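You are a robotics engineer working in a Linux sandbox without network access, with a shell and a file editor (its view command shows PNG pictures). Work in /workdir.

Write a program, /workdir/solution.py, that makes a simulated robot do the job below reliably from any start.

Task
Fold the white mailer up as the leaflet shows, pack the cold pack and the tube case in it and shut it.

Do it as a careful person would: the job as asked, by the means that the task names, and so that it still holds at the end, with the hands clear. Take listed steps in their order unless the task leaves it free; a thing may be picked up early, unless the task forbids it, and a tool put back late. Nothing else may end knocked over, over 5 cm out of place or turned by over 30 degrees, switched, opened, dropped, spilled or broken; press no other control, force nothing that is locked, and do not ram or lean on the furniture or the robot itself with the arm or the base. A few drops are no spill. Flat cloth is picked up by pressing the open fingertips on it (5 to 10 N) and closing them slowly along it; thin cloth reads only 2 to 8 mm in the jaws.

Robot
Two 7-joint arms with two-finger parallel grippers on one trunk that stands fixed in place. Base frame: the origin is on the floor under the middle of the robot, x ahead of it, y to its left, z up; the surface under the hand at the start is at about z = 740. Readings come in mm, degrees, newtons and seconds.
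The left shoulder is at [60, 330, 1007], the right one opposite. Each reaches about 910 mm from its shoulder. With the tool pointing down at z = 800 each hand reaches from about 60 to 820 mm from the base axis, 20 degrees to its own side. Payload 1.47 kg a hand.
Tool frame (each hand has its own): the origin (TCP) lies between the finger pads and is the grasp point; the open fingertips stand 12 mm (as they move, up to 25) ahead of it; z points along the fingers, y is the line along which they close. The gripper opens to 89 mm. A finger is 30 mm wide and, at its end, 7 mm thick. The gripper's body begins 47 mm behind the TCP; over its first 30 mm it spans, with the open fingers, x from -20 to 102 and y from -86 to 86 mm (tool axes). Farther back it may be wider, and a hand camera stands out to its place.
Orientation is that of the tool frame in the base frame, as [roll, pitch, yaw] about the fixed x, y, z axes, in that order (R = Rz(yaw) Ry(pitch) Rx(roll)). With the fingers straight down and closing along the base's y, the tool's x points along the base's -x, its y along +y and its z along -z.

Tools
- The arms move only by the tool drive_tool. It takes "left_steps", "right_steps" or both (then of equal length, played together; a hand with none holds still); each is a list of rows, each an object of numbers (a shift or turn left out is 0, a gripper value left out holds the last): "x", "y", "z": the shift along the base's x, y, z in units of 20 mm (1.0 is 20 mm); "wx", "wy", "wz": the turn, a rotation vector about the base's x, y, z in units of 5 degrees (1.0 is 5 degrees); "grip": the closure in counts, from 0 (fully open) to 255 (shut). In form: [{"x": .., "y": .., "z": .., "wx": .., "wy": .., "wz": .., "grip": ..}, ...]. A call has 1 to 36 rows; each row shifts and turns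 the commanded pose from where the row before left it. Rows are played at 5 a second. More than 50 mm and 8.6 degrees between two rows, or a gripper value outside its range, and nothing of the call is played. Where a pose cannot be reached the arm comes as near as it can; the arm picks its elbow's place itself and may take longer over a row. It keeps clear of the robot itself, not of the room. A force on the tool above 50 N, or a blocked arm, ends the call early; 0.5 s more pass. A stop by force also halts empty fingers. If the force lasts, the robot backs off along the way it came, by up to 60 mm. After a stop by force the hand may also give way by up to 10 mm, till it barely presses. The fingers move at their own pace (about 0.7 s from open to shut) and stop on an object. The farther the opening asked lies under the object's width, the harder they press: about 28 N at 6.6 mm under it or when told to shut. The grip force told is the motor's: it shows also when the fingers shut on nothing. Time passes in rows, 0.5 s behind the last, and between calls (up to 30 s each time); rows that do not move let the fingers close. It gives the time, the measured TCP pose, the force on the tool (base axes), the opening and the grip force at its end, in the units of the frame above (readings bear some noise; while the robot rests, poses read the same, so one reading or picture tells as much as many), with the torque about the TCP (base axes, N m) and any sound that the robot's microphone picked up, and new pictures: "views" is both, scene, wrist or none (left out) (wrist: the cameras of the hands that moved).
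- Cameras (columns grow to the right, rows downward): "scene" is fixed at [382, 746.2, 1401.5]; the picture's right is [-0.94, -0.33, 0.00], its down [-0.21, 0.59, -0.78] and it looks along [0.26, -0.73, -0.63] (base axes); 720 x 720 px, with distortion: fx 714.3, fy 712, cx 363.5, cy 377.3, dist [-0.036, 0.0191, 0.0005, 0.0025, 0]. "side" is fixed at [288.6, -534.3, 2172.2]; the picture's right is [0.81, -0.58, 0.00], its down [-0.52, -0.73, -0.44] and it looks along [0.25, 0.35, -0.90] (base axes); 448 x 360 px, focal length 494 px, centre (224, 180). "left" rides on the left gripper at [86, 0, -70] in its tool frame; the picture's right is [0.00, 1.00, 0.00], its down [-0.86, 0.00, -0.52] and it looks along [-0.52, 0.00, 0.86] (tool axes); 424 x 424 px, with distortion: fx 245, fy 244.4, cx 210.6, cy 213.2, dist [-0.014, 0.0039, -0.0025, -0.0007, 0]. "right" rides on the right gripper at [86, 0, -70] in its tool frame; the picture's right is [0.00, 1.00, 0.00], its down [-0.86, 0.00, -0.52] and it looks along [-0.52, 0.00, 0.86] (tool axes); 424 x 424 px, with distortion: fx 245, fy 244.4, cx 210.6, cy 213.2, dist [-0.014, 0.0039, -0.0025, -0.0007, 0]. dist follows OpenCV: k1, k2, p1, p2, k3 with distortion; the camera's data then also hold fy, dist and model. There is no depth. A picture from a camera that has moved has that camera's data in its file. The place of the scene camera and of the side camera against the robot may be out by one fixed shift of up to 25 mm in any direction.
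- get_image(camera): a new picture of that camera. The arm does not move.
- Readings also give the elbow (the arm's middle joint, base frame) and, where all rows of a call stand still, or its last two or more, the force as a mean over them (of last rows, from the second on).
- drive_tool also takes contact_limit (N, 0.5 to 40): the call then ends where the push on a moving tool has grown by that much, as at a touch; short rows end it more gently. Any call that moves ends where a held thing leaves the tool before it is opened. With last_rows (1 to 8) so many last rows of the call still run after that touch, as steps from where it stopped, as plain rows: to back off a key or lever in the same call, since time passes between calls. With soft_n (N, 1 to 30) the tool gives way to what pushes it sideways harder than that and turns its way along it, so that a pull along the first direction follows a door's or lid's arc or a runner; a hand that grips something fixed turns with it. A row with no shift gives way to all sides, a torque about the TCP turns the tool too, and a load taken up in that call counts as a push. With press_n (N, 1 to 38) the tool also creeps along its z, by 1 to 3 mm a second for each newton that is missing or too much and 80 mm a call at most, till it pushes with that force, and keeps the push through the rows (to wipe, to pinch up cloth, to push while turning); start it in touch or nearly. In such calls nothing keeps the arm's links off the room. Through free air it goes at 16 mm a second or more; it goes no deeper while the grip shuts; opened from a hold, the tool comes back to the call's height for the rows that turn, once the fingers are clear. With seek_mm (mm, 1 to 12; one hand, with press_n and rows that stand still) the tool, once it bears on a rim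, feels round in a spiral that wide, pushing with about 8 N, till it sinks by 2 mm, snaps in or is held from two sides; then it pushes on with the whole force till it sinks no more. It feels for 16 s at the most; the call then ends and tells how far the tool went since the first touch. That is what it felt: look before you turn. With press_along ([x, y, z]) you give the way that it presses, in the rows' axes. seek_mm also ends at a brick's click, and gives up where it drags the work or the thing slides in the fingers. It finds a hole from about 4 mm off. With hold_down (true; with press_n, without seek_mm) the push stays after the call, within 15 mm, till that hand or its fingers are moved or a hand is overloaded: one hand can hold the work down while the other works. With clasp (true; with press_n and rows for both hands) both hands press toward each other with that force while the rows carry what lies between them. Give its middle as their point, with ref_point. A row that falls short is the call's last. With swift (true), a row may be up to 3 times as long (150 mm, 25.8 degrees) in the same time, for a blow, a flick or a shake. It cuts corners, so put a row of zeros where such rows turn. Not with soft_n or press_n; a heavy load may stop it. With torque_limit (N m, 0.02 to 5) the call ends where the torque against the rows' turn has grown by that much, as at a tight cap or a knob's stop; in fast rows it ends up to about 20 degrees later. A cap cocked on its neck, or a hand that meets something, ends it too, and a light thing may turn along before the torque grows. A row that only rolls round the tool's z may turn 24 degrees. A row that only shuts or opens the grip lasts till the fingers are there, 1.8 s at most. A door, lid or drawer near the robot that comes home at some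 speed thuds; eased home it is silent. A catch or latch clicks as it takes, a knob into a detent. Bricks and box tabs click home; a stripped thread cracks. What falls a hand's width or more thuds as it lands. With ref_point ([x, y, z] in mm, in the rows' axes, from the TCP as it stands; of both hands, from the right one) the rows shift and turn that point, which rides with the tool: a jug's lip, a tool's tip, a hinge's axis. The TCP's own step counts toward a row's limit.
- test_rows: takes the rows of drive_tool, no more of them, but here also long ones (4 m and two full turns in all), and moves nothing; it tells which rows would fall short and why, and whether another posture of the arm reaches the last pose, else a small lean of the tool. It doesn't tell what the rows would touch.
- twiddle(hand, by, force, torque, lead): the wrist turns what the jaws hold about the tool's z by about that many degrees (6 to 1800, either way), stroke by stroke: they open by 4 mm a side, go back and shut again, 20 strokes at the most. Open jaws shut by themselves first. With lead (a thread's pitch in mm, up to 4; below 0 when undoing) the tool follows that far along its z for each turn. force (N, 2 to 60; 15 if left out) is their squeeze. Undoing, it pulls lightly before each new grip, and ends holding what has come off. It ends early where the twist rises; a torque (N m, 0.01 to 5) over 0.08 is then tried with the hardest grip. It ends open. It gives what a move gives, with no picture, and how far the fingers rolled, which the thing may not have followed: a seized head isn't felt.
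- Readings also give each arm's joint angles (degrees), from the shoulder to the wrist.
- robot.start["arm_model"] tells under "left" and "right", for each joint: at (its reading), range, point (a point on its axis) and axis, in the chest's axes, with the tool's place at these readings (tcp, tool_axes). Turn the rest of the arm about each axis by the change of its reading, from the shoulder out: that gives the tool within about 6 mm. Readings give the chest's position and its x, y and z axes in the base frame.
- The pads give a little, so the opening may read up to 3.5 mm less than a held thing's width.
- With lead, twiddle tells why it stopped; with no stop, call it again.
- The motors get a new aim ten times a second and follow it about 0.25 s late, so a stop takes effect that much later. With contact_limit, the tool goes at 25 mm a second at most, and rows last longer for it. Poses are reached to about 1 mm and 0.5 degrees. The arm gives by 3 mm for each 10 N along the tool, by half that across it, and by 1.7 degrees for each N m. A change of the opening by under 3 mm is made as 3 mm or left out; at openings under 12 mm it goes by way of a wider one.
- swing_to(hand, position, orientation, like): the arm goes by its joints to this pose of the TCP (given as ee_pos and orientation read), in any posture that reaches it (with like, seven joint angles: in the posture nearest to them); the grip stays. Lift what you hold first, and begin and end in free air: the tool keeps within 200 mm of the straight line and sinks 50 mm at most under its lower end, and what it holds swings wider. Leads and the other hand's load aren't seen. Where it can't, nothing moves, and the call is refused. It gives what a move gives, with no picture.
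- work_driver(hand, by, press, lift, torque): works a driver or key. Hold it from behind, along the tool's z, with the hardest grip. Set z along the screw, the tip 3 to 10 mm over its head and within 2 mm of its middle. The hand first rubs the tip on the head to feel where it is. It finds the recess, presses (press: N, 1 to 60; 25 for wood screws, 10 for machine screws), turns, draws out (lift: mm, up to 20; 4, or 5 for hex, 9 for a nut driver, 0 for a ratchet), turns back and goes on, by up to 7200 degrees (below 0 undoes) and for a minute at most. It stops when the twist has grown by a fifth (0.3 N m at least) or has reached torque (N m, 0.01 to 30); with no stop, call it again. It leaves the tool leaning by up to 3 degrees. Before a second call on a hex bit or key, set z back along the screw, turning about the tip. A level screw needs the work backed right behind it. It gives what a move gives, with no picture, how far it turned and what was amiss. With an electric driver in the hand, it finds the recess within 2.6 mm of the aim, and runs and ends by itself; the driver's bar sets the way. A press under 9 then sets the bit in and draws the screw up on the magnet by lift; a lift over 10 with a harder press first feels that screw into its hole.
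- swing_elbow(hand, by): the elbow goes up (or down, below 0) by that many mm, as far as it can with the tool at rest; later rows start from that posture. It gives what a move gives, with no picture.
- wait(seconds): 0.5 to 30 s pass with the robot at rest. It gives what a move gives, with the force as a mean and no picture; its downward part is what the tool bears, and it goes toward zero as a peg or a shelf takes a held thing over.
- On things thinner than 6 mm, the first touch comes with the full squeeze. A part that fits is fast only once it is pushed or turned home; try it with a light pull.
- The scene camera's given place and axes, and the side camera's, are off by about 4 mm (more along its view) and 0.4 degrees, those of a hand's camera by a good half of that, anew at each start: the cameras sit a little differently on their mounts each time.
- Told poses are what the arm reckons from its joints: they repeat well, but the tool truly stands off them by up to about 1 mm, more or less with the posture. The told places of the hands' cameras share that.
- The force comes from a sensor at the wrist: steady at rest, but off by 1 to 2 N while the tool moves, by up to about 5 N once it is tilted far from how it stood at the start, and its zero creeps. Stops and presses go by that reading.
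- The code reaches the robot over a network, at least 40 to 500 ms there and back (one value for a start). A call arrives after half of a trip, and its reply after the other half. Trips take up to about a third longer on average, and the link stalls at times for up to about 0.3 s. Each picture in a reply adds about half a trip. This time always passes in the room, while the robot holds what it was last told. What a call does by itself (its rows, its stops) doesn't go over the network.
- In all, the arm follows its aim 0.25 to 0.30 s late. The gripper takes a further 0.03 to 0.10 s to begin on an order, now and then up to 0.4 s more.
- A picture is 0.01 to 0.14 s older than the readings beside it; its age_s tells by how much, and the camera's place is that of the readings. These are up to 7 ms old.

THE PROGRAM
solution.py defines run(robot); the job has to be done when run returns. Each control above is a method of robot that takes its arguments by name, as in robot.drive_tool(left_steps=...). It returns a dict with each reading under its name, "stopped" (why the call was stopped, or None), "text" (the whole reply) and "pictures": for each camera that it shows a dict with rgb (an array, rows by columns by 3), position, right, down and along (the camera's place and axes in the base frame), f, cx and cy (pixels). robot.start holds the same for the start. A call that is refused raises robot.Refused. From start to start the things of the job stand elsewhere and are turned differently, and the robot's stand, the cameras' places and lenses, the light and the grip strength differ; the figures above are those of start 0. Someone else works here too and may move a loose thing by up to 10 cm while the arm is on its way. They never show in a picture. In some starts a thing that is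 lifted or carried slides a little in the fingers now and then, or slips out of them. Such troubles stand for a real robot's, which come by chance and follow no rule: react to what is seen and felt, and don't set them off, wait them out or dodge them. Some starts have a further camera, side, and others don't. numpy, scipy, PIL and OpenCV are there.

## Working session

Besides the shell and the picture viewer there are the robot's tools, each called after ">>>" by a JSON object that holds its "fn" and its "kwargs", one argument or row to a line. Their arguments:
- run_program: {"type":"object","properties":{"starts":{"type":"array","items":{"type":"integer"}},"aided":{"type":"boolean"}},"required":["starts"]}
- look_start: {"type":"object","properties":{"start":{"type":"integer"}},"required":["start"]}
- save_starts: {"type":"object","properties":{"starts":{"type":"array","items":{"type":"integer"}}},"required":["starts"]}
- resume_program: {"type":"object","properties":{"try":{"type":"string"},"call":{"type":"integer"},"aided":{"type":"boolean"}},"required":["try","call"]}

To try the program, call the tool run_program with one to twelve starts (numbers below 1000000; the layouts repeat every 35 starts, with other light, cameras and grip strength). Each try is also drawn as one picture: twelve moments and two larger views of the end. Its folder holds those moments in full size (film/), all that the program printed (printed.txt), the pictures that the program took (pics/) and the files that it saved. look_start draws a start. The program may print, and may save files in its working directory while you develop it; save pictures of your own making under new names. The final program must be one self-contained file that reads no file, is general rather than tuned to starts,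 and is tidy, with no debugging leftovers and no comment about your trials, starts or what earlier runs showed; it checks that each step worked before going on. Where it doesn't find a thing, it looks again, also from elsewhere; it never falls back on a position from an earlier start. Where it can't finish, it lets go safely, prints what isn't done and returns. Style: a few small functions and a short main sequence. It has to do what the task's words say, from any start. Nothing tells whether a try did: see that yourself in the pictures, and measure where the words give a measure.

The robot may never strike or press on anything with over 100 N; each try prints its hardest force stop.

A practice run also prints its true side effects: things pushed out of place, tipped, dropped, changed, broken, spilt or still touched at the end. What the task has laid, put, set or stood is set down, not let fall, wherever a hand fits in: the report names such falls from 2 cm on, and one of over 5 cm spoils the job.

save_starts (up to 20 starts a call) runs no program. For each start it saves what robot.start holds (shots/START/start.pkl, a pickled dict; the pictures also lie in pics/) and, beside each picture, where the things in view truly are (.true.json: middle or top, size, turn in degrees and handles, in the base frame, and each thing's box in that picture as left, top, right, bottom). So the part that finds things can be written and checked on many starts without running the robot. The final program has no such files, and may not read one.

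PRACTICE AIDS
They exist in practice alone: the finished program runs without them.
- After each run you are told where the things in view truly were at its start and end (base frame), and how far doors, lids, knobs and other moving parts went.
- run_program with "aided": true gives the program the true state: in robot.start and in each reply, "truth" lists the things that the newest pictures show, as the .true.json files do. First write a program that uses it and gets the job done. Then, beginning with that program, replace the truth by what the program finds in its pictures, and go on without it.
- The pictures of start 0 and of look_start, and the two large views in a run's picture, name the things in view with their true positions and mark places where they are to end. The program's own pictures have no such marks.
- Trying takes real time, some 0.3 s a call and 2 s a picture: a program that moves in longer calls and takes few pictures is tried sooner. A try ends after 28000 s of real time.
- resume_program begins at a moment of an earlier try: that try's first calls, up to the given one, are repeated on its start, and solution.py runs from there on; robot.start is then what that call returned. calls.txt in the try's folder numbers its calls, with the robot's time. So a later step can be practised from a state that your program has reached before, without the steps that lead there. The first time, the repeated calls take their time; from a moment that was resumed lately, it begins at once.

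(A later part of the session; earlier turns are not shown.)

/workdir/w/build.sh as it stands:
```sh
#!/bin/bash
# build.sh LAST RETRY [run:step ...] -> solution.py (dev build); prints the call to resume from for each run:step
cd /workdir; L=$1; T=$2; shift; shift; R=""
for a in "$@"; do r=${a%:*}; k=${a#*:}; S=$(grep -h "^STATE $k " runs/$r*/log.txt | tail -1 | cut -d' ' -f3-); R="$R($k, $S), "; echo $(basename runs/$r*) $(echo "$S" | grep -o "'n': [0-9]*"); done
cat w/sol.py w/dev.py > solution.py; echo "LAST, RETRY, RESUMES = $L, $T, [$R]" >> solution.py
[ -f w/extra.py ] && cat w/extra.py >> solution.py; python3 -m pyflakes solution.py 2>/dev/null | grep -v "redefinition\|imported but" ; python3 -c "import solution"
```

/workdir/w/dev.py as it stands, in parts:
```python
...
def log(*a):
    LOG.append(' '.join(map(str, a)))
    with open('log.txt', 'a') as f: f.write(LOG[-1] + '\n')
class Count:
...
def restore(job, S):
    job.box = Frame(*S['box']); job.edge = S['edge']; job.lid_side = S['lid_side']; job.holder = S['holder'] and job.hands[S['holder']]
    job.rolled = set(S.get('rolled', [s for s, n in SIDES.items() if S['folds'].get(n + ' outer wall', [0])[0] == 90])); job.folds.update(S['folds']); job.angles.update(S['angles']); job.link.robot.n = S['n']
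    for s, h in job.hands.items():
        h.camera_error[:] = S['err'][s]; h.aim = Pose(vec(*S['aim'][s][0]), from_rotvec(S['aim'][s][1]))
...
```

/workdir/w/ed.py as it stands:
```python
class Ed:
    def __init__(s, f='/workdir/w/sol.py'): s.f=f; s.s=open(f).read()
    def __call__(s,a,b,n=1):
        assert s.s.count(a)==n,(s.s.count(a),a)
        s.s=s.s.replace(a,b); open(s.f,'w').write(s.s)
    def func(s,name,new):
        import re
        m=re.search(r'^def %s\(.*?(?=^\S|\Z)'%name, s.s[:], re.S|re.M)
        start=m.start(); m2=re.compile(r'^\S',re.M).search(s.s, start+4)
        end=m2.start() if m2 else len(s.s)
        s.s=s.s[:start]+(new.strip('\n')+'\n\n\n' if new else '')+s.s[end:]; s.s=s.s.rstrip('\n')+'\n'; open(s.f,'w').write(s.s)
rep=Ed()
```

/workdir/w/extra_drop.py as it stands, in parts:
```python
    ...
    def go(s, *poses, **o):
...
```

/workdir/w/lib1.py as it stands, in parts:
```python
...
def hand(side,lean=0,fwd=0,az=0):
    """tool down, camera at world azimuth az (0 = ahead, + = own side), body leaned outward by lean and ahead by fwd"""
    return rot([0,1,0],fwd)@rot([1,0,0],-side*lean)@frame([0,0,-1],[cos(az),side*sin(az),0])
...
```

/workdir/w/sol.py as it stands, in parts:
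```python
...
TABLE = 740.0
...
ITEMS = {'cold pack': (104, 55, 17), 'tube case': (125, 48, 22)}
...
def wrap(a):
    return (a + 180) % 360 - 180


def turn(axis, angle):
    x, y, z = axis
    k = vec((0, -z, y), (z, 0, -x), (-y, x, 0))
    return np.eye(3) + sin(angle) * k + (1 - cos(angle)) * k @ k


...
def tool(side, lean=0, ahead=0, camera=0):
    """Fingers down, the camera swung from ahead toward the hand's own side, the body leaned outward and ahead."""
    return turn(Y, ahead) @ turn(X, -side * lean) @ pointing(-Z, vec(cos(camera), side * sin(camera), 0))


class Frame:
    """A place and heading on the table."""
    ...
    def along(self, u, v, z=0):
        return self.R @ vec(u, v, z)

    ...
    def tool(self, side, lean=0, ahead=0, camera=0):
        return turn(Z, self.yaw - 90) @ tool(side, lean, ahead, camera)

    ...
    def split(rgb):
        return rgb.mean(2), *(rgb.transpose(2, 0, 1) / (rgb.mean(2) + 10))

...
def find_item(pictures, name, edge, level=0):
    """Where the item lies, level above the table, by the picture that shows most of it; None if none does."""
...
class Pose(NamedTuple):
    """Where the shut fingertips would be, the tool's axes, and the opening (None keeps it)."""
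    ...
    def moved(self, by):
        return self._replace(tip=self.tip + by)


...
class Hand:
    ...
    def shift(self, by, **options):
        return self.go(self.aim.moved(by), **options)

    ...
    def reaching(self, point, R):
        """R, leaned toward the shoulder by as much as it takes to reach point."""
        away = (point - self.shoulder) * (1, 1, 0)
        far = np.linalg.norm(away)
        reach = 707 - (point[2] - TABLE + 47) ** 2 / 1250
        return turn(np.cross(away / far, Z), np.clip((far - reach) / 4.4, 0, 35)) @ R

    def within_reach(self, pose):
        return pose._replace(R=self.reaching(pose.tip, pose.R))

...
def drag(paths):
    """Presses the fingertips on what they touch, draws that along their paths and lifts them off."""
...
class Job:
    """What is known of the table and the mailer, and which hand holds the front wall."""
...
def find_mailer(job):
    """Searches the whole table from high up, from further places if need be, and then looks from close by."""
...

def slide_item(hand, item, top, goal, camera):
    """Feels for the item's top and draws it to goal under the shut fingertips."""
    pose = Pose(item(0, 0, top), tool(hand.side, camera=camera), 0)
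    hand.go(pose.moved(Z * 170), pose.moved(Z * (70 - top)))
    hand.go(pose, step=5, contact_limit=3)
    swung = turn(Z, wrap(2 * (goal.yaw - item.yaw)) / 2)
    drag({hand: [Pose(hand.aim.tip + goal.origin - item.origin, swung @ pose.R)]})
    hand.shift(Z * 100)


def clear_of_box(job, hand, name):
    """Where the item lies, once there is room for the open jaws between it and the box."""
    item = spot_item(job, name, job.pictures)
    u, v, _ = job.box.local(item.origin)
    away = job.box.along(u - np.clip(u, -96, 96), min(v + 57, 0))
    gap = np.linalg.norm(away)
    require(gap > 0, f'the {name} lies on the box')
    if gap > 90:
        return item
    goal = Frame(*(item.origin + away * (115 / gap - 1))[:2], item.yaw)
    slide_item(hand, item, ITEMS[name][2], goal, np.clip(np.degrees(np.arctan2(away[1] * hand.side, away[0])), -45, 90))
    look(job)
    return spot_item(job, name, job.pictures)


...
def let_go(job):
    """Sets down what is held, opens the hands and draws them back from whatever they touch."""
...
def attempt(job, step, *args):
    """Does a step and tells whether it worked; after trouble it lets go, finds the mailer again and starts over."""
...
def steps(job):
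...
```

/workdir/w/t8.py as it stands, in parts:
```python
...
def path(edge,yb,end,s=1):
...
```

View /workdir/w/m.png

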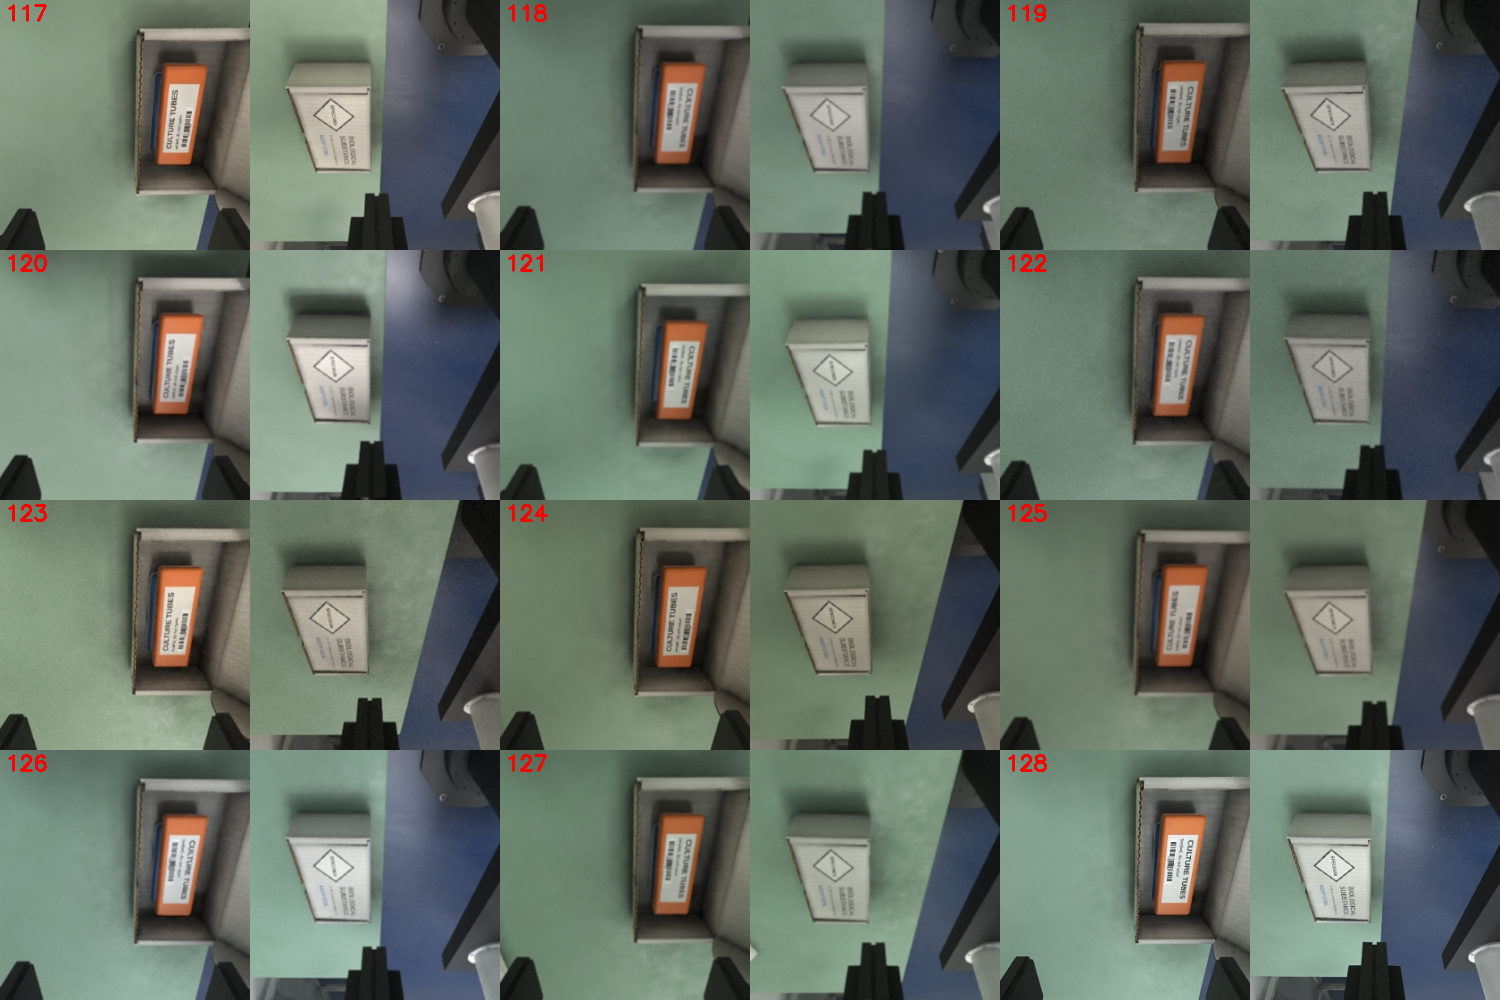

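```bash
cd /workdir; cat > w/moved.py <<'E'
import sys,glob; sys.path.insert(0,'/workdir/w')
import numpy as np, sol as S, off
for run,name in (a.split(':') for a in sys.argv[1:]):
    name={'c':'cold pack','t':'tube case'}[name]; last=None; out=[]
    for f in sorted(glob.glob(f'runs/{run}/pics/*_left.png')+glob.glob(f'runs/{run}/pics/*_right.png')):
        n=f.split('/')[-1][:-4]; p=off.pic(run,n)
        if p.position[2]>980 or p.colours[name].sum()<2500: continue
        try: it=S.find_item([p],name,250)
        except Exception: it=None
        if it: out.append(f'{n}:({it.x:.0f},{it.y:.0f})')
    print(run,name,*out)
E
python3 w/moved.py 080_start121:t 080_start126:c 080_start126:t 080_start128:c 077_start105:c 077_start107:c 077_start108:c; for k in 104 74; do echo == $k; awk '/^STATE 20/{f=1} f' runs/076_start$k/log.txt | sed -E 's/J\[[^]]*\]//' | cut -c1-150 | grep -v "^STATE\| fit \|wait" | head -32; done
```

```text
080_start121 tube case 033_right:(564,-366) 035_right:(564,-366) 042_right:(575,-462) 047_right:(569,-462) 342_right:(567,-462) 344_right:(569,-462) 346_right:(649,-466) 371_right:(650,-466) 373_right:(651,-466) 375_right:(651,-467) 380_right:(659,-467) 384_right:(639,-84)
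080_start126 cold pack 282_left:(667,356) 284_left:(594,377) 309_left:(596,377) 311_left:(597,377) 317_left:(589,374) 321_left:(574,82)
080_start126 tube case 342_right:(574,-489) 344_right:(574,-489) 349_right:(570,-493) 353_right:(584,-90) 389_right:(642,-54) 391_right:(642,-54) 396_right:(636,-50) 431_right:(639,-128) 433_right:(639,-128) 438_right:(633,-124) 442_right:(577,-89)
080_start128 cold pack 013_left:(667,201) 016_left:(667,201) 023_left:(679,256) 028_left:(676,264) 308_left:(675,264) 310_left:(637,192) 335_left:(636,191) 337_left:(636,192) 342_left:(631,187) 346_left:(591,85)
077_start105 cold pack 271_left:(625,389) 273_left:(625,389) 279_left:(623,383) 305_left:(631,270) 307_left:(675,290) 332_left:(677,291) 334_left:(677,291) 339_left:(674,286) 343_left:(638,85)
077_start107 cold pack 270_left:(650,306) 272_left:(742,295) 297_left:(742,296) 299_left:(741,295) 304_left:(749,291) 308_left:(588,88)
077_start108 cold pack 013_left:(663,307) 015_left:(659,343) 038_left:(655,381) 040_left:(655,383) 042_left:(655,383) 050_left:(662,331) 054_left:(663,340) 315_left:(663,340) 317_left:(663,341) 322_left:(664,335) 326_left:(585,82)
== 104
TROUBLE Trouble('dropped on purpose')
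   #281 drive t651 l [543  13 849] F[-0.3 -0.4 -0.2] w67.2 g0  
   #282 drive t653 l [544  13 919] F[-0.5 -0.4 -0.4] w67.2 g0  
   #283 drive t654 l [ 543   13 1024] F[-0.2 -0.3 -0.6] w67.2 g0  
   #284 drive t656 r [ 408 -156 1032] F[0.7 0.1 0. ] w10.0 g0  
   #285 drive t658 r [ 408 -183 1097] F[ 0.7  0.3 -0.2] w10.0 g0  
   #286 drive t659 r [ 408 -182 1097] F[0.7 0.3 0. ] w10.0 g0  
   #287 swing t662 l [ 552  300 1082] F[ 0.  -0.5 -0.4] w67.2 g0  
   #288 swing t665 r [ 552 -300 1082] F[ 0.9  0.2 -0.2] w10.0 g0  
   #289 drive t667 l [ 552  300 1082] F[ 0.1 -0.4 -0.1] w0.0 g20  r [ 552 -300 1082] F[ 0.8  0.4 -0.1] w0.0 g23 J[  2 -13   2 118  -1  54   4] 
   #292 drive t671 l [ 409  151 1032] F[-0.8  0.3  0. ] w0.0 g20  r [ 409 -157 1032] F[0.5 0.1 0. ] w0.0 g23 J[  1 -23  12 132  28  69  92] 
   #295 drive t673 l [ 409  151 1032] F[-0.8  0.1 -0.1] w0.0 g20  r [ 410 -156 1032] F[0.6 0.3 0.3] w0.0 g23 J[  1 -23  12 132  28  69  92] 
   #298 drive t676 l [539  -2 974] F[-0.1 -0.5 -0.3] w88.8 g0  
  item cold pack [560.9   5.4  89.3] ([571.0, 12.0, 767.0], 89.0, 90)
   #300 drive t679 l [ 409  151 1033] F[-0.6 -0.2  0.2] w0.0 g23  
  item cold pack [577.5 -10.7  89.3] ([571.0, 12.0, 767.0], 89.0, 90)
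   #301 drive t683 l [578 -12 834] F[-0.3 -0.4 -0.6] w0.0 g23  
   #302 drive t685 l [578 -12 819] F[-0.1 -0.7  0.4] w0.0 g23  stopped in row 5 (left hand): the force on the tool changed by as much as was asked; th
   #303 drive t686 l [578 -12 819] F[-0.5  0.3  5.5] w0.0 g22  
   #304 drive t690 l [640 -12 819] F[-1.8  0.1  5.3] w0.0 g22  
   #305 drive t691 l [640 -11 884] F[-0.4 -0.2 -0.9] w0.0 g23  
   #306 drive t693 l [641 -11 984] F[-0.2  0.   0. ] w0.0 g23  
   #307 drive t697 l [ 408  151 1033] F[-0.5 -0.1  0.2] w0.0 g23  r [ 409 -157 1032] F[0.6 0.4 0.1] w0.0 g23 J[  1 -23  12 132  28  69  92] 
  item cold pack [648.6  -8.   86.7] ([633.0, 11.0, 767.0], 89.0, 90)
   #310 swing t700 l [648  -7 954] F[-0.2 -0.1 -0.1] w0.0 g23  
   #311 drive t702 l [649  -8 874] F[-0.2 -0.3 -0.2] w88.8 g0  
  item cold pack [614.3   2.4  89.3] ([633.0, 11.0, 767.0], 89.0, 90)
   #313 drive t703 l [614   2 874] F[-0.5 -0.5 -0.2] w88.8 g0  
  item cold pack [623.4   1.4  89.4] ([633.0, 11.0, 767.0], 89.0, 90)
   #315 drive t705 l [623   2 799] F[-0.3 -0.4 -0.5] w88.8 g0  
  item cold pack None ([633.0, 11.0, 767.0], 89.0, 90)
TROUBLE Trouble('the cold pack is not under the hand')
== 74
TROUBLE Trouble('dropped on purpose')
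   #281 drive t628 l [527  19 851] F[-0.2  0.1  0.2] w67.2 g0  
   #282 drive t629 l [527  18 921] F[ 0.  -0.2  0.1] w67.2 g0  
   #283 drive t630 l [ 527   18 1024] F[-0.1  0.   0.2] w67.2 g0  
   #284 drive t632 r [ 410 -152 1032] F[-0.4  1.4  0.5] w9.9 g0  
   #285 drive t634 r [ 410 -178 1097] F[-0.4  1.6  0.4] w9.9 g0  
   #286 drive t635 r [ 410 -178 1097] F[-0.4  1.4  0.5] w9.9 g0  
   #287 swing t638 l [ 552  300 1082] F[ 0.1 -0.5  0. ] w67.2 g0  
   #288 swing t640 r [ 552 -299 1082] F[ 0.   0.6 -0.1] w9.9 g0  
   #289 drive t642 l [ 552  300 1082] F[-0.2  0.1  0.2] w0.0 g22  r [ 552 -300 1082] F[-0.1  0.6 -0.3] w0.0 g22 J[  3 -13   1 118  -1  55   4] 
   #292 drive t646 l [ 411  155 1032] F[-0.2 -0.2 -0.1] w0.0 g22  r [ 412 -153 1032] F[-0.5  1.5  0.5] w0.0 g22 J[  1 -23  12 131  28  68  93] 
   #295 drive t647 l [ 410  156 1032] F[-0.3  0.1  0.5] w0.0 g22  r [ 409 -152 1032] F[-0.6  1.6  0.8] w0.0 g22 J[  1 -23  12 132  28  69  93] 
   #298 drive t650 l [539   2 972] F[-0.4 -0.1 -0.2] w88.8 g0  
  item cold pack [556.4  19.5 110. ] ([555.0, 21.0, 767.0], -88.0, 90)
   #300 drive t652 l [ 409  155 1032] F[-0.5 -0.4  0.3] w0.0 g22  
  item cold pack [558.1  53.7  91.2] ([555.0, 21.0, 767.0], -88.0, 90)
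   #301 drive t655 l [558  53 834] F[0.1 0.2 0.7] w0.0 g22  
   #302 drive t657 l [558  54 820] F[0.2 0.1 0.7] w0.0 g22  stopped in row 5 (left hand): the force on the tool changed by as much as was asked; the c
   #303 drive t658 l [558  53 819] F[-1.4  1.2  5.7] w0.0 g21  
   #304 drive t662 l [641  53 820] F[-1.5  0.5  5.1] w0.0 g21  
   #305 drive t664 l [641  53 887] F[0.  0.4 0.6] w0.0 g22  
   #306 drive t665 l [640  54 987] F[-0.1  0.1  0.3] w0.0 g22  
   #307 drive t668 l [ 409  156 1031] F[-0.1 -0.4  0.4] w0.0 g22  r [ 410 -152 1032] F[-0.3  1.5  0.4] w0.0 g21 J[  1 -23  12 131  28  69  93] 
  item cold pack [653.6  43.9  94. ] ([638.0, 21.0, 767.0], -89.0, 90)
   #310 swing t671 l [654  44 953] F[-0.1  0.2  0.3] w0.0 g22  
   #311 drive t672 l [654  44 874] F[0.1 0.2 0.5] w88.8 g0  
  item cold pack None ([638.0, 21.0, 767.0], -89.0, 90)
TROUBLE Trouble('the cold pack is not where it was')
   #314 drive t675 l [654  44 874] F[0.1 0.2 0.3] w88.8 g0  
   #315 drive t677 l [654  44 944] F[0.1 0.  0. ] w88.8 g0  
   #316 drive t678 l [ 653   44 1024] F[-0.1  0.3  0.1] w88.8 g0  
   #317 drive t680 r [ 410 -152 1032] F[-0.2  1.4  0.5] w9.9 g0  
```

```bash
cd /workdir; cat w/extra_drop.py; grep -h "^STATE 2[01]" runs/076_start104/log.txt runs/076_start74/log.txt | grep -o "^STATE ..\|'n': [0-9]*"; cd w; python3 - <<'E'
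from ed import rep
rep.func('slide_item', '''def slide_item(hand, item, top, goal, camera):
    """Feels for the item's top and draws it to goal under the shut fingertips; returns how high the top was."""
    pose = Pose(item(0, 0, top), tool(hand.side, camera=camera), 0)
    hand.go(pose.moved(Z * 170), pose.moved(Z * (70 - top)))
    hand.go(pose, step=5, contact_limit=3)
    felt, swung = hand.aim.tip, turn(Z, wrap(2 * (goal.yaw - item.yaw)) / 2)
    drag({hand: [Pose(felt + goal.origin - item.origin, swung @ pose.R)]})
    hand.shift(Z * 100)
    return felt[2] - TABLE


def push_over(hand, item, away):
    """Tips an item that stands on its edge onto its face."""
    across = item.along(0, np.sign(item.along(0, 1) @ away))
    start = Pose(item(0, 0, 40) - 50 * across, hand.aim.R)
    hand.go(start.moved(Z * 70), start, step=20)
    hand.shift(95 * across, step=5, contact_limit=10)
    hand.shift(Z * 180)
''')
rep('''    slide_item(hand, item, ITEMS[name][2], goal, np.clip(np.degrees(np.arctan2(away[1] * hand.side, away[0])), -45, 90))
''','''    camera = np.clip(np.degrees(np.arctan2(away[1] * hand.side, away[0])), -45, 90)
    if slide_item(hand, item, ITEMS[name][2], goal, camera) > ITEMS[name][2] + 20:
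        push_over(hand, goal, away)
''')
E
cd ..; cat > w/extra.py <<'E'
def run(robot):
    global JOB
    JOB = job = Job(Count(robot))
    _, S = min(RESUMES, key=lambda r: abs(r[1]['t'] - robot.start['time_s'])); restore(job, S)
    let_go(job); find_mailer(job)
    for step in steps(job)[14:]:
        log('STEP', step[0].__name__); ok = attempt(job, *step); print(step[0].__name__, ok)
        if not ok: break
E
w/build.sh 20 True 076_start104:20 076_start74:20
```

```text
FOLDS = {'front wall': (90, 1), 'back wall': (89, 1), 'lid': (-30, 8), 'flap': (55, 8), 'left front ear': (90, 0.5), 'left back ear': (90, 0.5), 'left wing': (94, 2), 'left outer wall': (90, 0.5), 'left wall top': (80, 0.5), 'left inner wall': (99, 0.5), 'right front ear': (90, 0.5), 'right back ear': (90, 0.5), 'right wing': (94, 2), 'right outer wall': (90, 0.5), 'right wall top': (80, 0.5), 'right inner wall': (99, 0.5)}
def setup(robot):
    global JOB
    JOB = job = Job(Count(robot))
    job.folds.update(FOLDS); job.angles.update({k: v[0] for k, v in FOLDS.items()}); job.rolled = {1, -1}; job.lid_side = 1
    peek(job); m = job.link.robot.T['white mailer']; job.box = Frame(*m['centre'][:2], m['yaw']); job.edge = job.box.x - 75
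    return job
def where(job, name):
    job.link.robot.T = {}
    for c in ('scene', 'right', 'left'): job.link.robot.get_image(camera=c)
    t = job.link.robot.T.get(name); m = job.link.robot.T['white mailer']
    log('WHERE', name, t and (Frame(*m['centre'][:2], m['yaw']).local(vec(*t['centre'])), t['yaw'], t['tilt']), 'box', m['centre'], m['yaw'])

DROPS = [([512.0, 25.0], (-98, -45)), ([598.0, 111.0], (-75, -36)), ([544.0, 140.0], (-62, -25)), ([555.0, -69.0], (-52, -98)), ([430.0, -35.0], (-44, -75)), ([523.0, 208.0], (-36, -62)), ([548.0, -116.0], (-25, -52)), ([406.0, -47.0], (-57, -57))]
_go, _put_in, DROPPED = Hand.go, put_in, set()
def put_in(job, hand, name, level):
    def go(s, *poses, **o):
        if len(poses) == 5 and o.get('carrying') and name not in DROPPED:
            DROPPED.add(name); Hand.go = _go
            c = [t for t in job.link.robot.start['truth'] if t['name'] == 'white mailer'][0]['centre'][:2]
            V = min(DROPS, key=lambda d: np.linalg.norm(vec(*d[0]) - c))[1][name == 'tube case']
            _go(s, *poses[:2], poses[2].moved(job.box.along(15 * hand.side, V + 40)), **o)
            s.set_gap(ITEMS[name][1] + 2); job.wait(1); log('DROP', name, V); where(job, name)
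            log('STATE', 20 + (name == 'tube case'), state(job))
            raise Trouble('dropped on purpose')
        return _go(s, *poses, **o)
    Hand.go = go
    try: _put_in(job, hand, name, level)
    finally: Hand.go = _go
STATE 20
'n': 279
STATE 20
'n': 279
076_start104 'n': 279
076_start74 'n': 279
```

>>> {"fn": "resume_program", "kwargs": {
  "try": "076_start104",
  "call": 279,
  "aided": true
}}

```text
start 104: the program ran to its end; ended at 854 s after 127 calls; force stops 0; side effects: none; picture: runs/081_start104/film.png
truly, at the start (base frame, mm): white mailer middle [598.0, 111.0, 741.0], turned 145.0 degrees; cold pack middle [593.0, 363.0, 748.0], turned 100.0 degrees; white mailer inside top [595.0, 108.0, 743.0], turned 145.0 degrees; tube case middle [451.0, -317.0, 751.0], turned 132.0 degrees; white mailer tuck flap middle [455.0, -93.0, 741.0], turned to -0.0 degrees (shut 90.0, open 0.0); white mailer right front ear middle [553.0, 245.0, 741.0], turned to -0.0 degrees (shut 90.0, open 0.0); white mailer lid middle [501.0, -28.0, 741.0], turned to -0.0 degrees (shut 90.0, open 0.0); white mailer left lid wing middle [587.0, -88.0, 741.0], turned to 0.0 degrees (shut 90.0, open 0.0); white mailer right lid wing middle [414.0, 32.0, 741.0], turned to 0.0 degrees (shut 90.0, open 0.0); white mailer right wall top middle [467.0, 203.0, 741.0], turned to 0.0 degrees (shut 90.0, open 0.0); white mailer right outer wall middle [495.0, 183.0, 741.0], turned to -0.0 degrees (shut 90.0, open 0.0); white mailer right inner wall middle [438.0, 222.0, 741.0], turned to 0.0 degrees (shut 90.0, open 0.0); white mailer front wall middle [646.0, 181.0, 741.0], turned to 0.0 degrees (shut 90.0, open 0.0); white mailer back wall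 middle [549.0, 41.0, 741.0], turned to -0.0 degrees (shut 90.0, open 0.0); white mailer left back ear middle [643.0, -23.0, 741.0], turned to 0.0 degrees (shut 90.0, open 0.0); white mailer right back ear middle [456.0, 108.0, 741.0], turned to 0.0 degrees (shut 90.0, open 0.0)
truly, at the end (base frame, mm): white mailer middle [469.0, -5.0, 741.0], turned 89.0 degrees; cold pack middle [473.0, 0.0, 751.0], turned 90.0 degrees; white mailer inside top [465.0, -5.0, 743.0], turned 89.0 degrees; tube case middle [474.0, -2.0, 771.0], turned 89.0 degrees; white mailer left wall top middle [468.0, -95.0, 805.0], turned to 81.6 degrees (shut 90.0, open 0.0); white mailer right wall top middle [470.0, 86.0, 805.0], turned to 81.1 degrees (shut 90.0, open 0.0); white mailer right lid wing middle [469.0, 78.0, 779.0], turned to 89.3 degrees (shut 90.0, open 0.0); white mailer left lid wing middle [467.0, -84.0, 779.0], turned to 96.3 degrees (shut 90.0, open 0.0); white mailer left back ear middle [439.0, -94.0, 771.0], turned to 89.5 degrees (shut 90.0, open 0.0); white mailer right back ear middle [441.0, 86.0, 771.0], turned to 89.5 degrees (shut 90.0, open 0.0); white mailer left outer wall middle [468.0, -98.0, 773.0], turned to 89.6 degrees (shut 90.0, open 0.0); white mailer left inner wall middle [468.0, -91.0, 775.0], turned to 97.7 degrees (shut 90.0, open 0.0); white mailer right outer wall middle [470.0, 89.0, 773.0], turned to 89.6 degrees (shut 90.0, open 0.0); white mailer right inner wall middle [470.0, 82.0, 775.0], turned to 98.1 degrees (shut 90.0, open 0.0); white mailer lid middle [469.0, -5.0, 802.0], turned to 91.3 degrees (shut 90.0, open 0.0); white mailer left front ear middle [499.0, -95.0, 772.0], turned to 89.5 degrees (shut 90.0, open 0.0)
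truly, parts that move: white mailer tuck flap turns from 90 (shut) to 0 (open) degrees: -0 at the start, -0 to 120.2 on the way, 88.3 at the end; white mailer right front ear turns from 90 (shut) to 0 (open) degrees: -0 at the start, -6.1 to 161.4 on the way, 89.5 at the end; white mailer lid turns from 90 (shut) to 0 (open) degrees: -0 at the start, -33.8 to 91.3 on the way, 91.3 at the end; white mailer left lid wing turns from 90 (shut) to 0 (open) degrees: 0 at the start, 0 to 172 on the way, 96.3 at the end; white mailer right lid wing turns from 90 (shut) to 0 (open) degrees: 0 at the start, -7.7 to 172 on the way, 89.3 at the end; white mailer right wall top turns from 90 (shut) to 0 (open) degrees: 0 at the start, 0 to 99.4 on the way, 81.1 at the end; white mailer right outer wall turns from 90 (shut) to 0 (open) degrees: -0 at the start, -0.4 to 90.4 on the way, 89.6 at the end; white mailer right inner wall turns from 90 (shut) to 0 (open) degrees: 0 at the start, 0 to 100 on the way, 98.1 at the end
pack: left hand out of reach, approached as far as the arm can: row 3 (row 3: the arm is stretched; short by 13.0 mm and 0.0 degrees)
pack True
pack True
shut_lid True
```

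>>> {"fn": "resume_program", "kwargs": {
  "try": "076_start74",
  "call": 279,
  "aided": true
}}

```text
start 74: the program ran to its end; ended at 860 s after 175 calls; force stops 0; side effects: none; picture: runs/082_start74/film.png
truly, at the start (base frame, mm): white mailer middle [406.0, -47.0, 741.0], turned -76.0 degrees; cold pack middle [601.0, 326.0, 748.0], turned 172.0 degrees; white mailer inside top [410.0, -46.0, 743.0], turned -76.0 degrees; tube case middle [483.0, -349.0, 751.0], turned -6.0 degrees; white mailer right inner wall middle [454.0, -235.0, 741.0], turned to 0.0 degrees (shut 90.0, open 0.0); white mailer right wall top middle [446.0, -201.0, 741.0], turned to 0.0 degrees (shut 90.0, open 0.0); white mailer right outer wall middle [437.0, -168.0, 741.0], turned to -0.0 degrees (shut 90.0, open 0.0); white mailer right front ear middle [353.0, -178.0, 741.0], turned to -0.0 degrees (shut 90.0, open 0.0); white mailer right back ear middle [516.0, -136.0, 741.0], turned to 0.0 degrees (shut 90.0, open 0.0); white mailer left inner wall middle [357.0, 141.0, 741.0], turned to 0.0 degrees (shut 90.0, open 0.0); white mailer left back ear middle [459.0, 85.0, 741.0], turned to 0.0 degrees (shut 90.0, open 0.0); white mailer left wall top middle [366.0, 108.0, 741.0], turned to 0.0 degrees (shut 90.0, open 0.0); white mailer left outer wall middle [375.0, 74.0, 741.0], turned to -0.0 degrees (shut 90.0, open 0.0); white mailer left lid wing middle [544.0, 98.0, 741.0], turned to 0.0 degrees (shut 90.0, open 0.0); white mailer right lid wing middle [596.0, -106.0, 741.0], turned to 0.0 degrees (shut 90.0, open 0.0); white mailer front wall middle [323.0, -68.0, 741.0], turned to 0.0 degrees (shut 90.0, open 0.0)
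truly, at the end (base frame, mm): white mailer middle [470.0, 1.0, 741.0], turned 90.0 degrees; cold pack middle [680.0, 13.0, 767.0], turned -133.0 degrees; white mailer inside top [466.0, 1.0, 743.0], turned 90.0 degrees; tube case middle [484.0, -464.0, 751.0], turned -6.0 degrees; leaflet middle [867.0, 7.0, 873.0], turned -92.0 degrees; white mailer front wall middle [523.0, 1.0, 773.0], turned to 90.4 degrees (shut 90.0, open 0.0); white mailer tuck flap middle [368.0, 1.0, 921.0], turned to 47.7 degrees (shut 90.0, open 0.0); white mailer left lid wing middle [407.0, -82.0, 861.0], turned to 89.0 degrees (shut 90.0, open 0.0); white mailer right front ear middle [499.0, 91.0, 771.0], turned to 89.5 degrees (shut 90.0, open 0.0); white mailer right wall top middle [469.0, 91.0, 805.0], turned to 80.0 degrees (shut 90.0, open 0.0); white mailer left front ear middle [500.0, -89.0, 771.0], turned to 89.5 degrees (shut 90.0, open 0.0); white mailer left wall top middle [470.0, -89.0, 805.0], turned to 80.6 degrees (shut 90.0, open 0.0); white mailer right inner wall middle [469.0, 87.0, 775.0], turned to 99.2 degrees (shut 90.0, open 0.0); white mailer left inner wall middle [470.0, -85.0, 775.0], turned to 98.7 degrees (shut 90.0, open 0.0); white mailer right outer wall middle [469.0, 95.0, 773.0], turned to 89.6 degrees (shut 90.0, open 0.0); white mailer left outer wall middle [470.0, -92.0, 773.0], turned to 89.6 degrees (shut 90.0, open 0.0)
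truly, parts that move: white mailer right inner wall turns from 90 (shut) to 0 (open) degrees: 0 at the start, 0 to 109.1 on the way, 99.2 at the end; white mailer right wall top turns from 90 (shut) to 0 (open) degrees: 0 at the start, 0 to 99 on the way, 80 at the end; white mailer right outer wall turns from 90 (shut) to 0 (open) degrees: -0 at the start, -0 to 90.4 on the way, 89.6 at the end; white mailer right front ear turns from 90 (shut) to 0 (open) degrees: -0 at the start, -6.9 to 160.2 on the way, 89.5 at the end; white mailer right back ear turns from 90 (shut) to 0 (open) degrees: 0 at the start, -27.9 to 167.1 on the way, 89.5 at the end; white mailer left inner wall turns from 90 (shut) to 0 (open) degrees: 0 at the start, 0 to 108.2 on the way, 98.7 at the end; white mailer left back ear turns from 90 (shut) to 0 (open) degrees: 0 at the start, -27.9 to 167.9 on the way, 89.5 at the end; white mailer left wall top turns from 90 (shut) to 0 (open) degrees: 0 at the start, 0 to 99.3 on the way, 80.6 at the end
pack: the cold pack is not under the hand
pack: the cold pack is not under the hand
pack: the cold pack is not under the hand
pack: the cold pack is not under the hand
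pack: the cold pack is not under the hand
pack: the cold pack is not under the hand
pack False
```

```bash
cd /workdir; for r in runs/081* runs/082*; do echo == $r; awk '/^STEP/{f=1} f' $r/log.txt | sed -E 's/J\[[^]]*\]//' | cut -c1-130 | grep -v "^STATE\| fit \|wait" | head -24; done
```

```text
== runs/081_start104
STEP pack
   #295 drive t673 l [ 409  151 1032] F[-0.5  0.1  0. ] w0.0 g20  r [ 409 -156 1032] F[0.6 0.2 0.2] w0.0 g23 J[  1 -23  12 132  28
   #298 drive t676 l [540  -3 975] F[-0.3  0.   0.6] w88.8 g0  
  item cold pack [560.    5.8  89.4] ([571.0, 12.0, 767.0], 89.0, 90)
   #300 drive t678 l [ 409  151 1032] F[-0.9  0.1  0. ] w0.0 g22  
  item cold pack [577.5  -7.8  89.3] ([571.0, 12.0, 767.0], 89.0, 90)
   #301 drive t682 l [577  -8 834] F[-0.4 -0.1 -0.2] w0.0 g23  
   #302 drive t683 l [578  -7 819] F[-0.1 -0.7  0.3] w0.0 g23  stopped in row 5 (left hand): the force on the tool changed by as m
   #303 drive t685 l [578  -8 819] F[-1.3  0.7  5.9] w0.0 g22  
   #304 drive t688 l [642  -8 819] F[-1.4  0.   5.1] w0.0 g22  
   #305 drive t690 l [641  -8 885] F[-0.1 -0.3  0. ] w0.0 g22  
   #306 drive t691 l [641  -7 986] F[-0.9 -0.1  0.3] w0.0 g22  
   #307 drive t694 l [591  -8 804] F[-0.2 -0.4  0. ] w0.0 g23  
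   #308 drive t698 l [686  -9 804] F[ 0.  -0.2 -0.3] w0.0 g23  
   #309 drive t700 l [684  -9 899] F[-0.3  0.2 -0.4] w0.0 g22  
TROUBLE Trouble('left hand out of reach, approached as far as the arm can: row 3 (row 3: the arm is stretched; short by 13.0 mm an
   #311 drive t703 l [684  -9 900] F[-0.2 -0.3 -0.1] w10.0 g0  
   #312 drive t704 l [682  -9 914] F[-0.2 -0.3 -0.4] w10.0 g0  
   #313 drive t706 r [ 409 -156 1032] F[0.5 0.1 0.1] w10.0 g0  
   #314 drive t708 r [ 409 -183 1097] F[0.7 0.2 0.1] w10.0 g0  
   #315 drive t709 r [ 409 -183 1096] F[0.6 0.3 0.2] w10.0 g0  
   #316 swing t712 l [ 551  300 1083] F[ 0.  -0.1 -0.3] w10.0 g0  
   #317 swing t714 r [ 552 -300 1082] F[0.5 0.2 0.3] w10.0 g0  
   #318 drive t716 l [ 551  300 1083] F[ 0.  -0.3 -0.2] w0.0 g23  r [ 552 -300 1082] F[0.6 0.3 0.3] w0.0 g22 J[  4 -13   0 118  -2
== runs/082_start74
STEP pack
   #295 drive t647 l [ 409  156 1032] F[-0.3  0.2  0.5] w0.0 g22  r [ 411 -152 1032] F[-0.4  1.5  0.6] w0.0 g22 J[  2 -23  12 131 
   #298 drive t650 l [540   2 973] F[-0.8 -0.4 -0.3] w88.8 g0  
  item cold pack [574.1  23.8  91.7] ([555.0, 21.0, 767.0], -88.0, 90)
   #300 drive t652 l [ 409  156 1031] F[-0.3 -0.2  0.2] w0.0 g23  
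  item cold pack [557.9  53.9  91.1] ([555.0, 21.0, 767.0], -88.0, 90)
   #301 drive t655 l [558  53 834] F[-0.1 -0.1 -0.6] w0.0 g22  
   #302 drive t657 l [558  54 819] F[0.  0.1 0.1] w0.0 g22  stopped in row 5 (left hand): the force on the tool changed by as much
   #303 drive t658 l [558  54 819] F[-1.1  1.4  5.7] w0.0 g21  
   #304 drive t662 l [641  54 819] F[-1.4  0.   4.9] w0.0 g21  
   #305 drive t664 l [640  55 886] F[ 0.1  0.  -0.1] w0.0 g22  
   #306 drive t665 l [641  54 985] F[-0.2 -0.2 -0.3] w0.0 g22  
   #307 drive t668 l [591  52 803] F[0.  0.1 0. ] w0.0 g22  
   #308 drive t672 l [686  54 803] F[-0.3 -0.1  0.2] w0.0 g22  
   #309 drive t674 l [686  54 983] F[-0.5 -0.2 -1. ] w0.0 g22  
   #310 drive t677 l [ 409  155 1032] F[0.2 0.1 0.2] w0.0 g22  r [ 410 -152 1032] F[-0.4  1.4  0.4] w0.0 g22 J[  2 -23  12 131  28
  item cold pack [692.7   1.4  46.5] ([680.0, 13.0, 767.0], -133.0, 90)
   #313 swing t679 l [689   4 953] F[0.2 0.4 0.1] w0.0 g22  
   #314 drive t681 l [690   3 874] F[ 0.1  0.1 -0.3] w88.8 g0  
  item cold pack [692.4   3.   47.1] ([680.0, 13.0, 767.0], -133.0, 90)
   #316 drive t682 l [691   4 799] F[0.8 0.1 0. ] w88.8 g0  
  item cold pack None ([680.0, 13.0, 767.0], -133.0, 90)
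TROUBLE Trouble('the cold pack is not under the hand')
   #319 drive t685 l [691   4 799] F[-0.1  0.1  0. ] w88.8 g0  
```

```bash
cd /workdir/w; python3 - <<'E'
from ed import rep
rep.func('slide_item', '''def slide_item(hand, item, top, goal, R):
    """Feels for the item's top and draws it to goal under the shut fingertips; returns how high the top was."""
    hand.go(*[hand.within_reach(Pose(item(0, 0, z), R, 0)) for z in (190, 70)])
    hand.go(hand.within_reach(Pose(item(0, 0, top), R)), step=5, contact_limit=3)
    felt = hand.aim.tip[2] - TABLE
    R = turn(Z, wrap(2 * (goal.yaw - item.yaw)) / 2) @ R
    drag({hand: [Pose(goal(0, 0, felt), hand.reaching(goal(0, 0, felt + 70), R))]})
    hand.go(hand.within_reach(Pose(goal(0, 0, 200), R)))
    return felt
''')
rep.func('push_over', '''def push_over(hand, item, away, R):
    """Tips an item that stands on its edge onto its face, with both fingers so that it does not spin."""
    across = item.along(0, np.sign(item.along(0, 1) @ away))
    way = [item(0, 0, z) + across * a for a, z in ((-50, 110), (-50, 38), (40, 38), (-20, 200))]
    hand.go(*[hand.within_reach(Pose(point, R, 50)) for point in way], step=8)
''')
rep('''    camera = np.clip(np.degrees(np.arctan2(away[1] * hand.side, away[0])), -45, 90)
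    if slide_item(hand, item, ITEMS[name][2], goal, camera) > ITEMS[name][2] + 20:
        push_over(hand, goal, away)
''','''    R = tool(hand.side, camera=np.clip(np.degrees(np.arctan2(away[1] * hand.side, away[0])), -45, 90))
    if slide_item(hand, item, ITEMS[name][2], goal, R) > ITEMS[name][2] + 20:
        push_over(hand, goal, away, R)
''')
rep('''            slide_item(hand, item, level + ITEMS[name][2], Frame(*job.box(0, -3, 0)[:2], job.box.yaw), 90)
''','''            middle = Frame(*job.box(0, -3, 0)[:2], job.box.yaw)
            slide_item(hand, item, level + ITEMS[name][2], middle, tool(side, camera=90))
''')
E
cd ..; sed -i 's/for step in steps(job)\[14:\]:/for step in steps(job)[14:15]:/' w/extra.py; w/build.sh 20 True 076_start104:20 076_start74:20; python3 w/lint.py w/sol.py
```

```text
076_start104 'n': 279
076_start74 'n': 279
unused run
```

>>> {"fn": "resume_program", "kwargs": {
  "try": "076_start74",
  "call": 279,
  "aided": true
}}

```text
start 74: the program ran to its end; ended at 717 s after 57 calls; force stops 0; side effects: none; picture: runs/083_start74/film.png
truly, at the start (base frame, mm): white mailer middle [406.0, -47.0, 741.0], turned -76.0 degrees; cold pack middle [601.0, 326.0, 748.0], turned 172.0 degrees; white mailer inside top [410.0, -46.0, 743.0], turned -76.0 degrees; tube case middle [483.0, -349.0, 751.0], turned -6.0 degrees; white mailer right inner wall middle [454.0, -235.0, 741.0], turned to 0.0 degrees (shut 90.0, open 0.0); white mailer right wall top middle [446.0, -201.0, 741.0], turned to 0.0 degrees (shut 90.0, open 0.0); white mailer right outer wall middle [437.0, -168.0, 741.0], turned to -0.0 degrees (shut 90.0, open 0.0); white mailer right front ear middle [353.0, -178.0, 741.0], turned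 to -0.0 degrees (shut 90.0, open 0.0); white mailer right back ear middle [516.0, -136.0, 741.0], turned to 0.0 degrees (shut 90.0, open 0.0); white mailer left inner wall middle [357.0, 141.0, 741.0], turned to 0.0 degrees (shut 90.0, open 0.0); white mailer left back ear middle [459.0, 85.0, 741.0], turned to 0.0 degrees (shut 90.0, open 0.0); white mailer left wall top middle [366.0, 108.0, 741.0], turned to 0.0 degrees (shut 90.0, open 0.0); white mailer left outer wall middle [375.0, 74.0, 741.0], turned to -0.0 degrees (shut 90.0, open 0.0); white mailer left lid wing middle [544.0, 98.0, 741.0], turned to 0.0 degrees (shut 90.0, open 0.0); white mailer right lid wing middle [596.0, -106.0, 741.0], turned to 0.0 degrees (shut 90.0, open 0.0); white mailer front wall middle [323.0, -68.0, 741.0], turned to 0.0 degrees (shut 90.0, open 0.0)
truly, at the end (base frame, mm): white mailer middle [468.0, 2.0, 741.0], turned 90.0 degrees; cold pack middle [473.0, -1.0, 751.0], turned -90.0 degrees; white mailer inside top [464.0, 2.0, 743.0], turned 90.0 degrees; tube case middle [484.0, -464.0, 751.0], turned -6.0 degrees; white mailer left lid wing middle [404.0, -81.0, 861.0], turned to 89.0 degrees (shut 90.0, open 0.0); white mailer right lid wing middle [404.0, 81.0, 861.0], turned to 96.2 degrees (shut 90.0, open 0.0); white mailer tuck flap middle [364.0, 1.0, 920.0], turned to 47.8 degrees (shut 90.0, open 0.0); white mailer lid middle [385.0, 1.0, 849.0], turned to -31.0 degrees (shut 90.0, open 0.0); white mailer left wall top middle [468.0, -89.0, 805.0], turned to 80.6 degrees (shut 90.0, open 0.0); white mailer right wall top middle [468.0, 92.0, 805.0], turned to 80.1 degrees (shut 90.0, open 0.0); white mailer right back ear middle [437.0, 92.0, 772.0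], turned to 89.5 degrees (shut 90.0, open 0.0); white mailer left outer wall middle [468.0, -92.0, 773.0], turned to 89.6 degrees (shut 90.0, open 0.0); white mailer left inner wall middle [468.0, -85.0, 775.0], turned to 98.7 degrees (shut 90.0, open 0.0); white mailer right outer wall middle [468.0, 95.0, 773.0], turned to 89.6 degrees (shut 90.0, open 0.0); white mailer right inner wall middle [468.0, 88.0, 775.0], turned to 99.2 degrees (shut 90.0, open 0.0); white mailer right front ear middle [498.0, 92.0, 772.0], turned to 89.5 degrees (shut 90.0, open 0.0)
truly, parts that move: white mailer right inner wall turns from 90 (shut) to 0 (open) degrees: 0 at the start, 0 to 99.2 on the way, 99.2 at the end; white mailer right wall top turns from 90 (shut) to 0 (open) degrees: 0 at the start, 0 to 80.1 on the way, 80.1 at the end; white mailer right outer wall turns from 90 (shut) to 0 (open) degrees: -0 at the start, -0 to 89.6 on the way, 89.6 at the end; white mailer right front ear turns from 90 (shut) to 0 (open) degrees: -0 at the start, -0 to 89.5 on the way, 89.5 at the end; white mailer right back ear turns from 90 (shut) to 0 (open) degrees: 0 at the start, 0 to 89.5 on the way, 89.5 at the end; white mailer left inner wall turns from 90 (shut) to 0 (open) degrees: 0 at the start, 0 to 98.7 on the way, 98.7 at the end; white mailer left back ear turns from 90 (shut) to 0 (open) degrees: 0 at the start, 0 to 89.5 on the way, 89.5 at the end; white mailer left wall top turns from 90 (shut) to 0 (open) degrees: 0 at the start, 0 to 80.6 on the way, 80.6 at the end
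pack True
```

```bash
cd /workdir; for r in runs/083*; do echo == $r; awk '/^STEP/{f=1} f' $r/log.txt | sed -E 's/J\[[^]]*\]//' | cut -c1-130 | grep -v "^STATE\| fit \|wait" | head -24; done
```

```text
== runs/083_start74
STEP pack
   #295 drive t647 l [ 410  156 1032] F[-0.4  0.   0.3] w0.0 g22  r [ 410 -152 1032] F[-0.5  1.4  0.5] w0.0 g22 J[  2 -23  11 132 
   #298 drive t650 l [541   3 975] F[0.1 0.1 0. ] w88.8 g0  
  item cold pack [556.2  19.3 111. ] ([555.0, 21.0, 767.0], -88.0, 90)
   #300 drive t653 l [ 410  155 1032] F[ 0.1 -0.2  0.5] w0.0 g22  
  item cold pack [558.2  54.7  90.4] ([555.0, 21.0, 767.0], -88.0, 90)
   #301 drive t657 l [559  54 834] F[-0.2 -0.4  0.6] w0.0 g22  
   #302 drive t658 l [559  54 819] F[-0.1  0.3  0.7] w0.0 g22  stopped in row 5 (left hand): the force on the tool changed by as m
   #303 drive t660 l [559  54 819] F[-0.4  1.2  5.1] w0.0 g21  
   #304 drive t664 l [642  54 820] F[-1.7  0.7  5.1] w0.0 g21  
   #305 drive t665 l [641  54 886] F[ 0.1 -0.4  0.2] w0.0 g22  
   #306 drive t666 l [642  54 964] F[ 0.1 -0.3  0.6] w0.0 g22  
   #307 drive t674 l [678  55 817] F[ 0.1  0.  -0.1] w49.5 g0  
   #308 drive t678 l [623  55 965] F[ 0.1  0.  -0.1] w49.5 g0  
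   #309 drive t681 l [ 411  156 1032] F[-0.4  0.   0.2] w0.0 g22  r [ 410 -152 1032] F[-0.3  1.4  0.4] w0.0 g21 J[  2 -23  11 132 
  item cold pack [675.7  23.2  90. ] ([676.0, 20.0, 748.0], -90.0, 180)
   #312 swing t684 l [674  24 953] F[-0.2  0.7 -0.5] w0.0 g22  
   #313 drive t686 l [676  23 874] F[0.1 0.  0.2] w88.8 g0  
  item cold pack [677.1  23.1  89.9] ([676.0, 20.0, 748.0], -90.0, 180)
   #315 drive t687 l [677  23 798] F[-0.1  0.1  0.1] w88.8 g0  
  item cold pack [677.   23.   90.1] ([676.0, 20.0, 748.0], -90.0, 180)
   #317 drive t688 l [678  22 795] F[0.  0.  0.2] w78.9 g0  
   #318 drive t690 l [677  23 769] F[-0.1  0.1  0.2] w78.9 g0  
   #319 drive t692 l [677  23 769] F[0.  0.  0.4] w54.9 g26  
```

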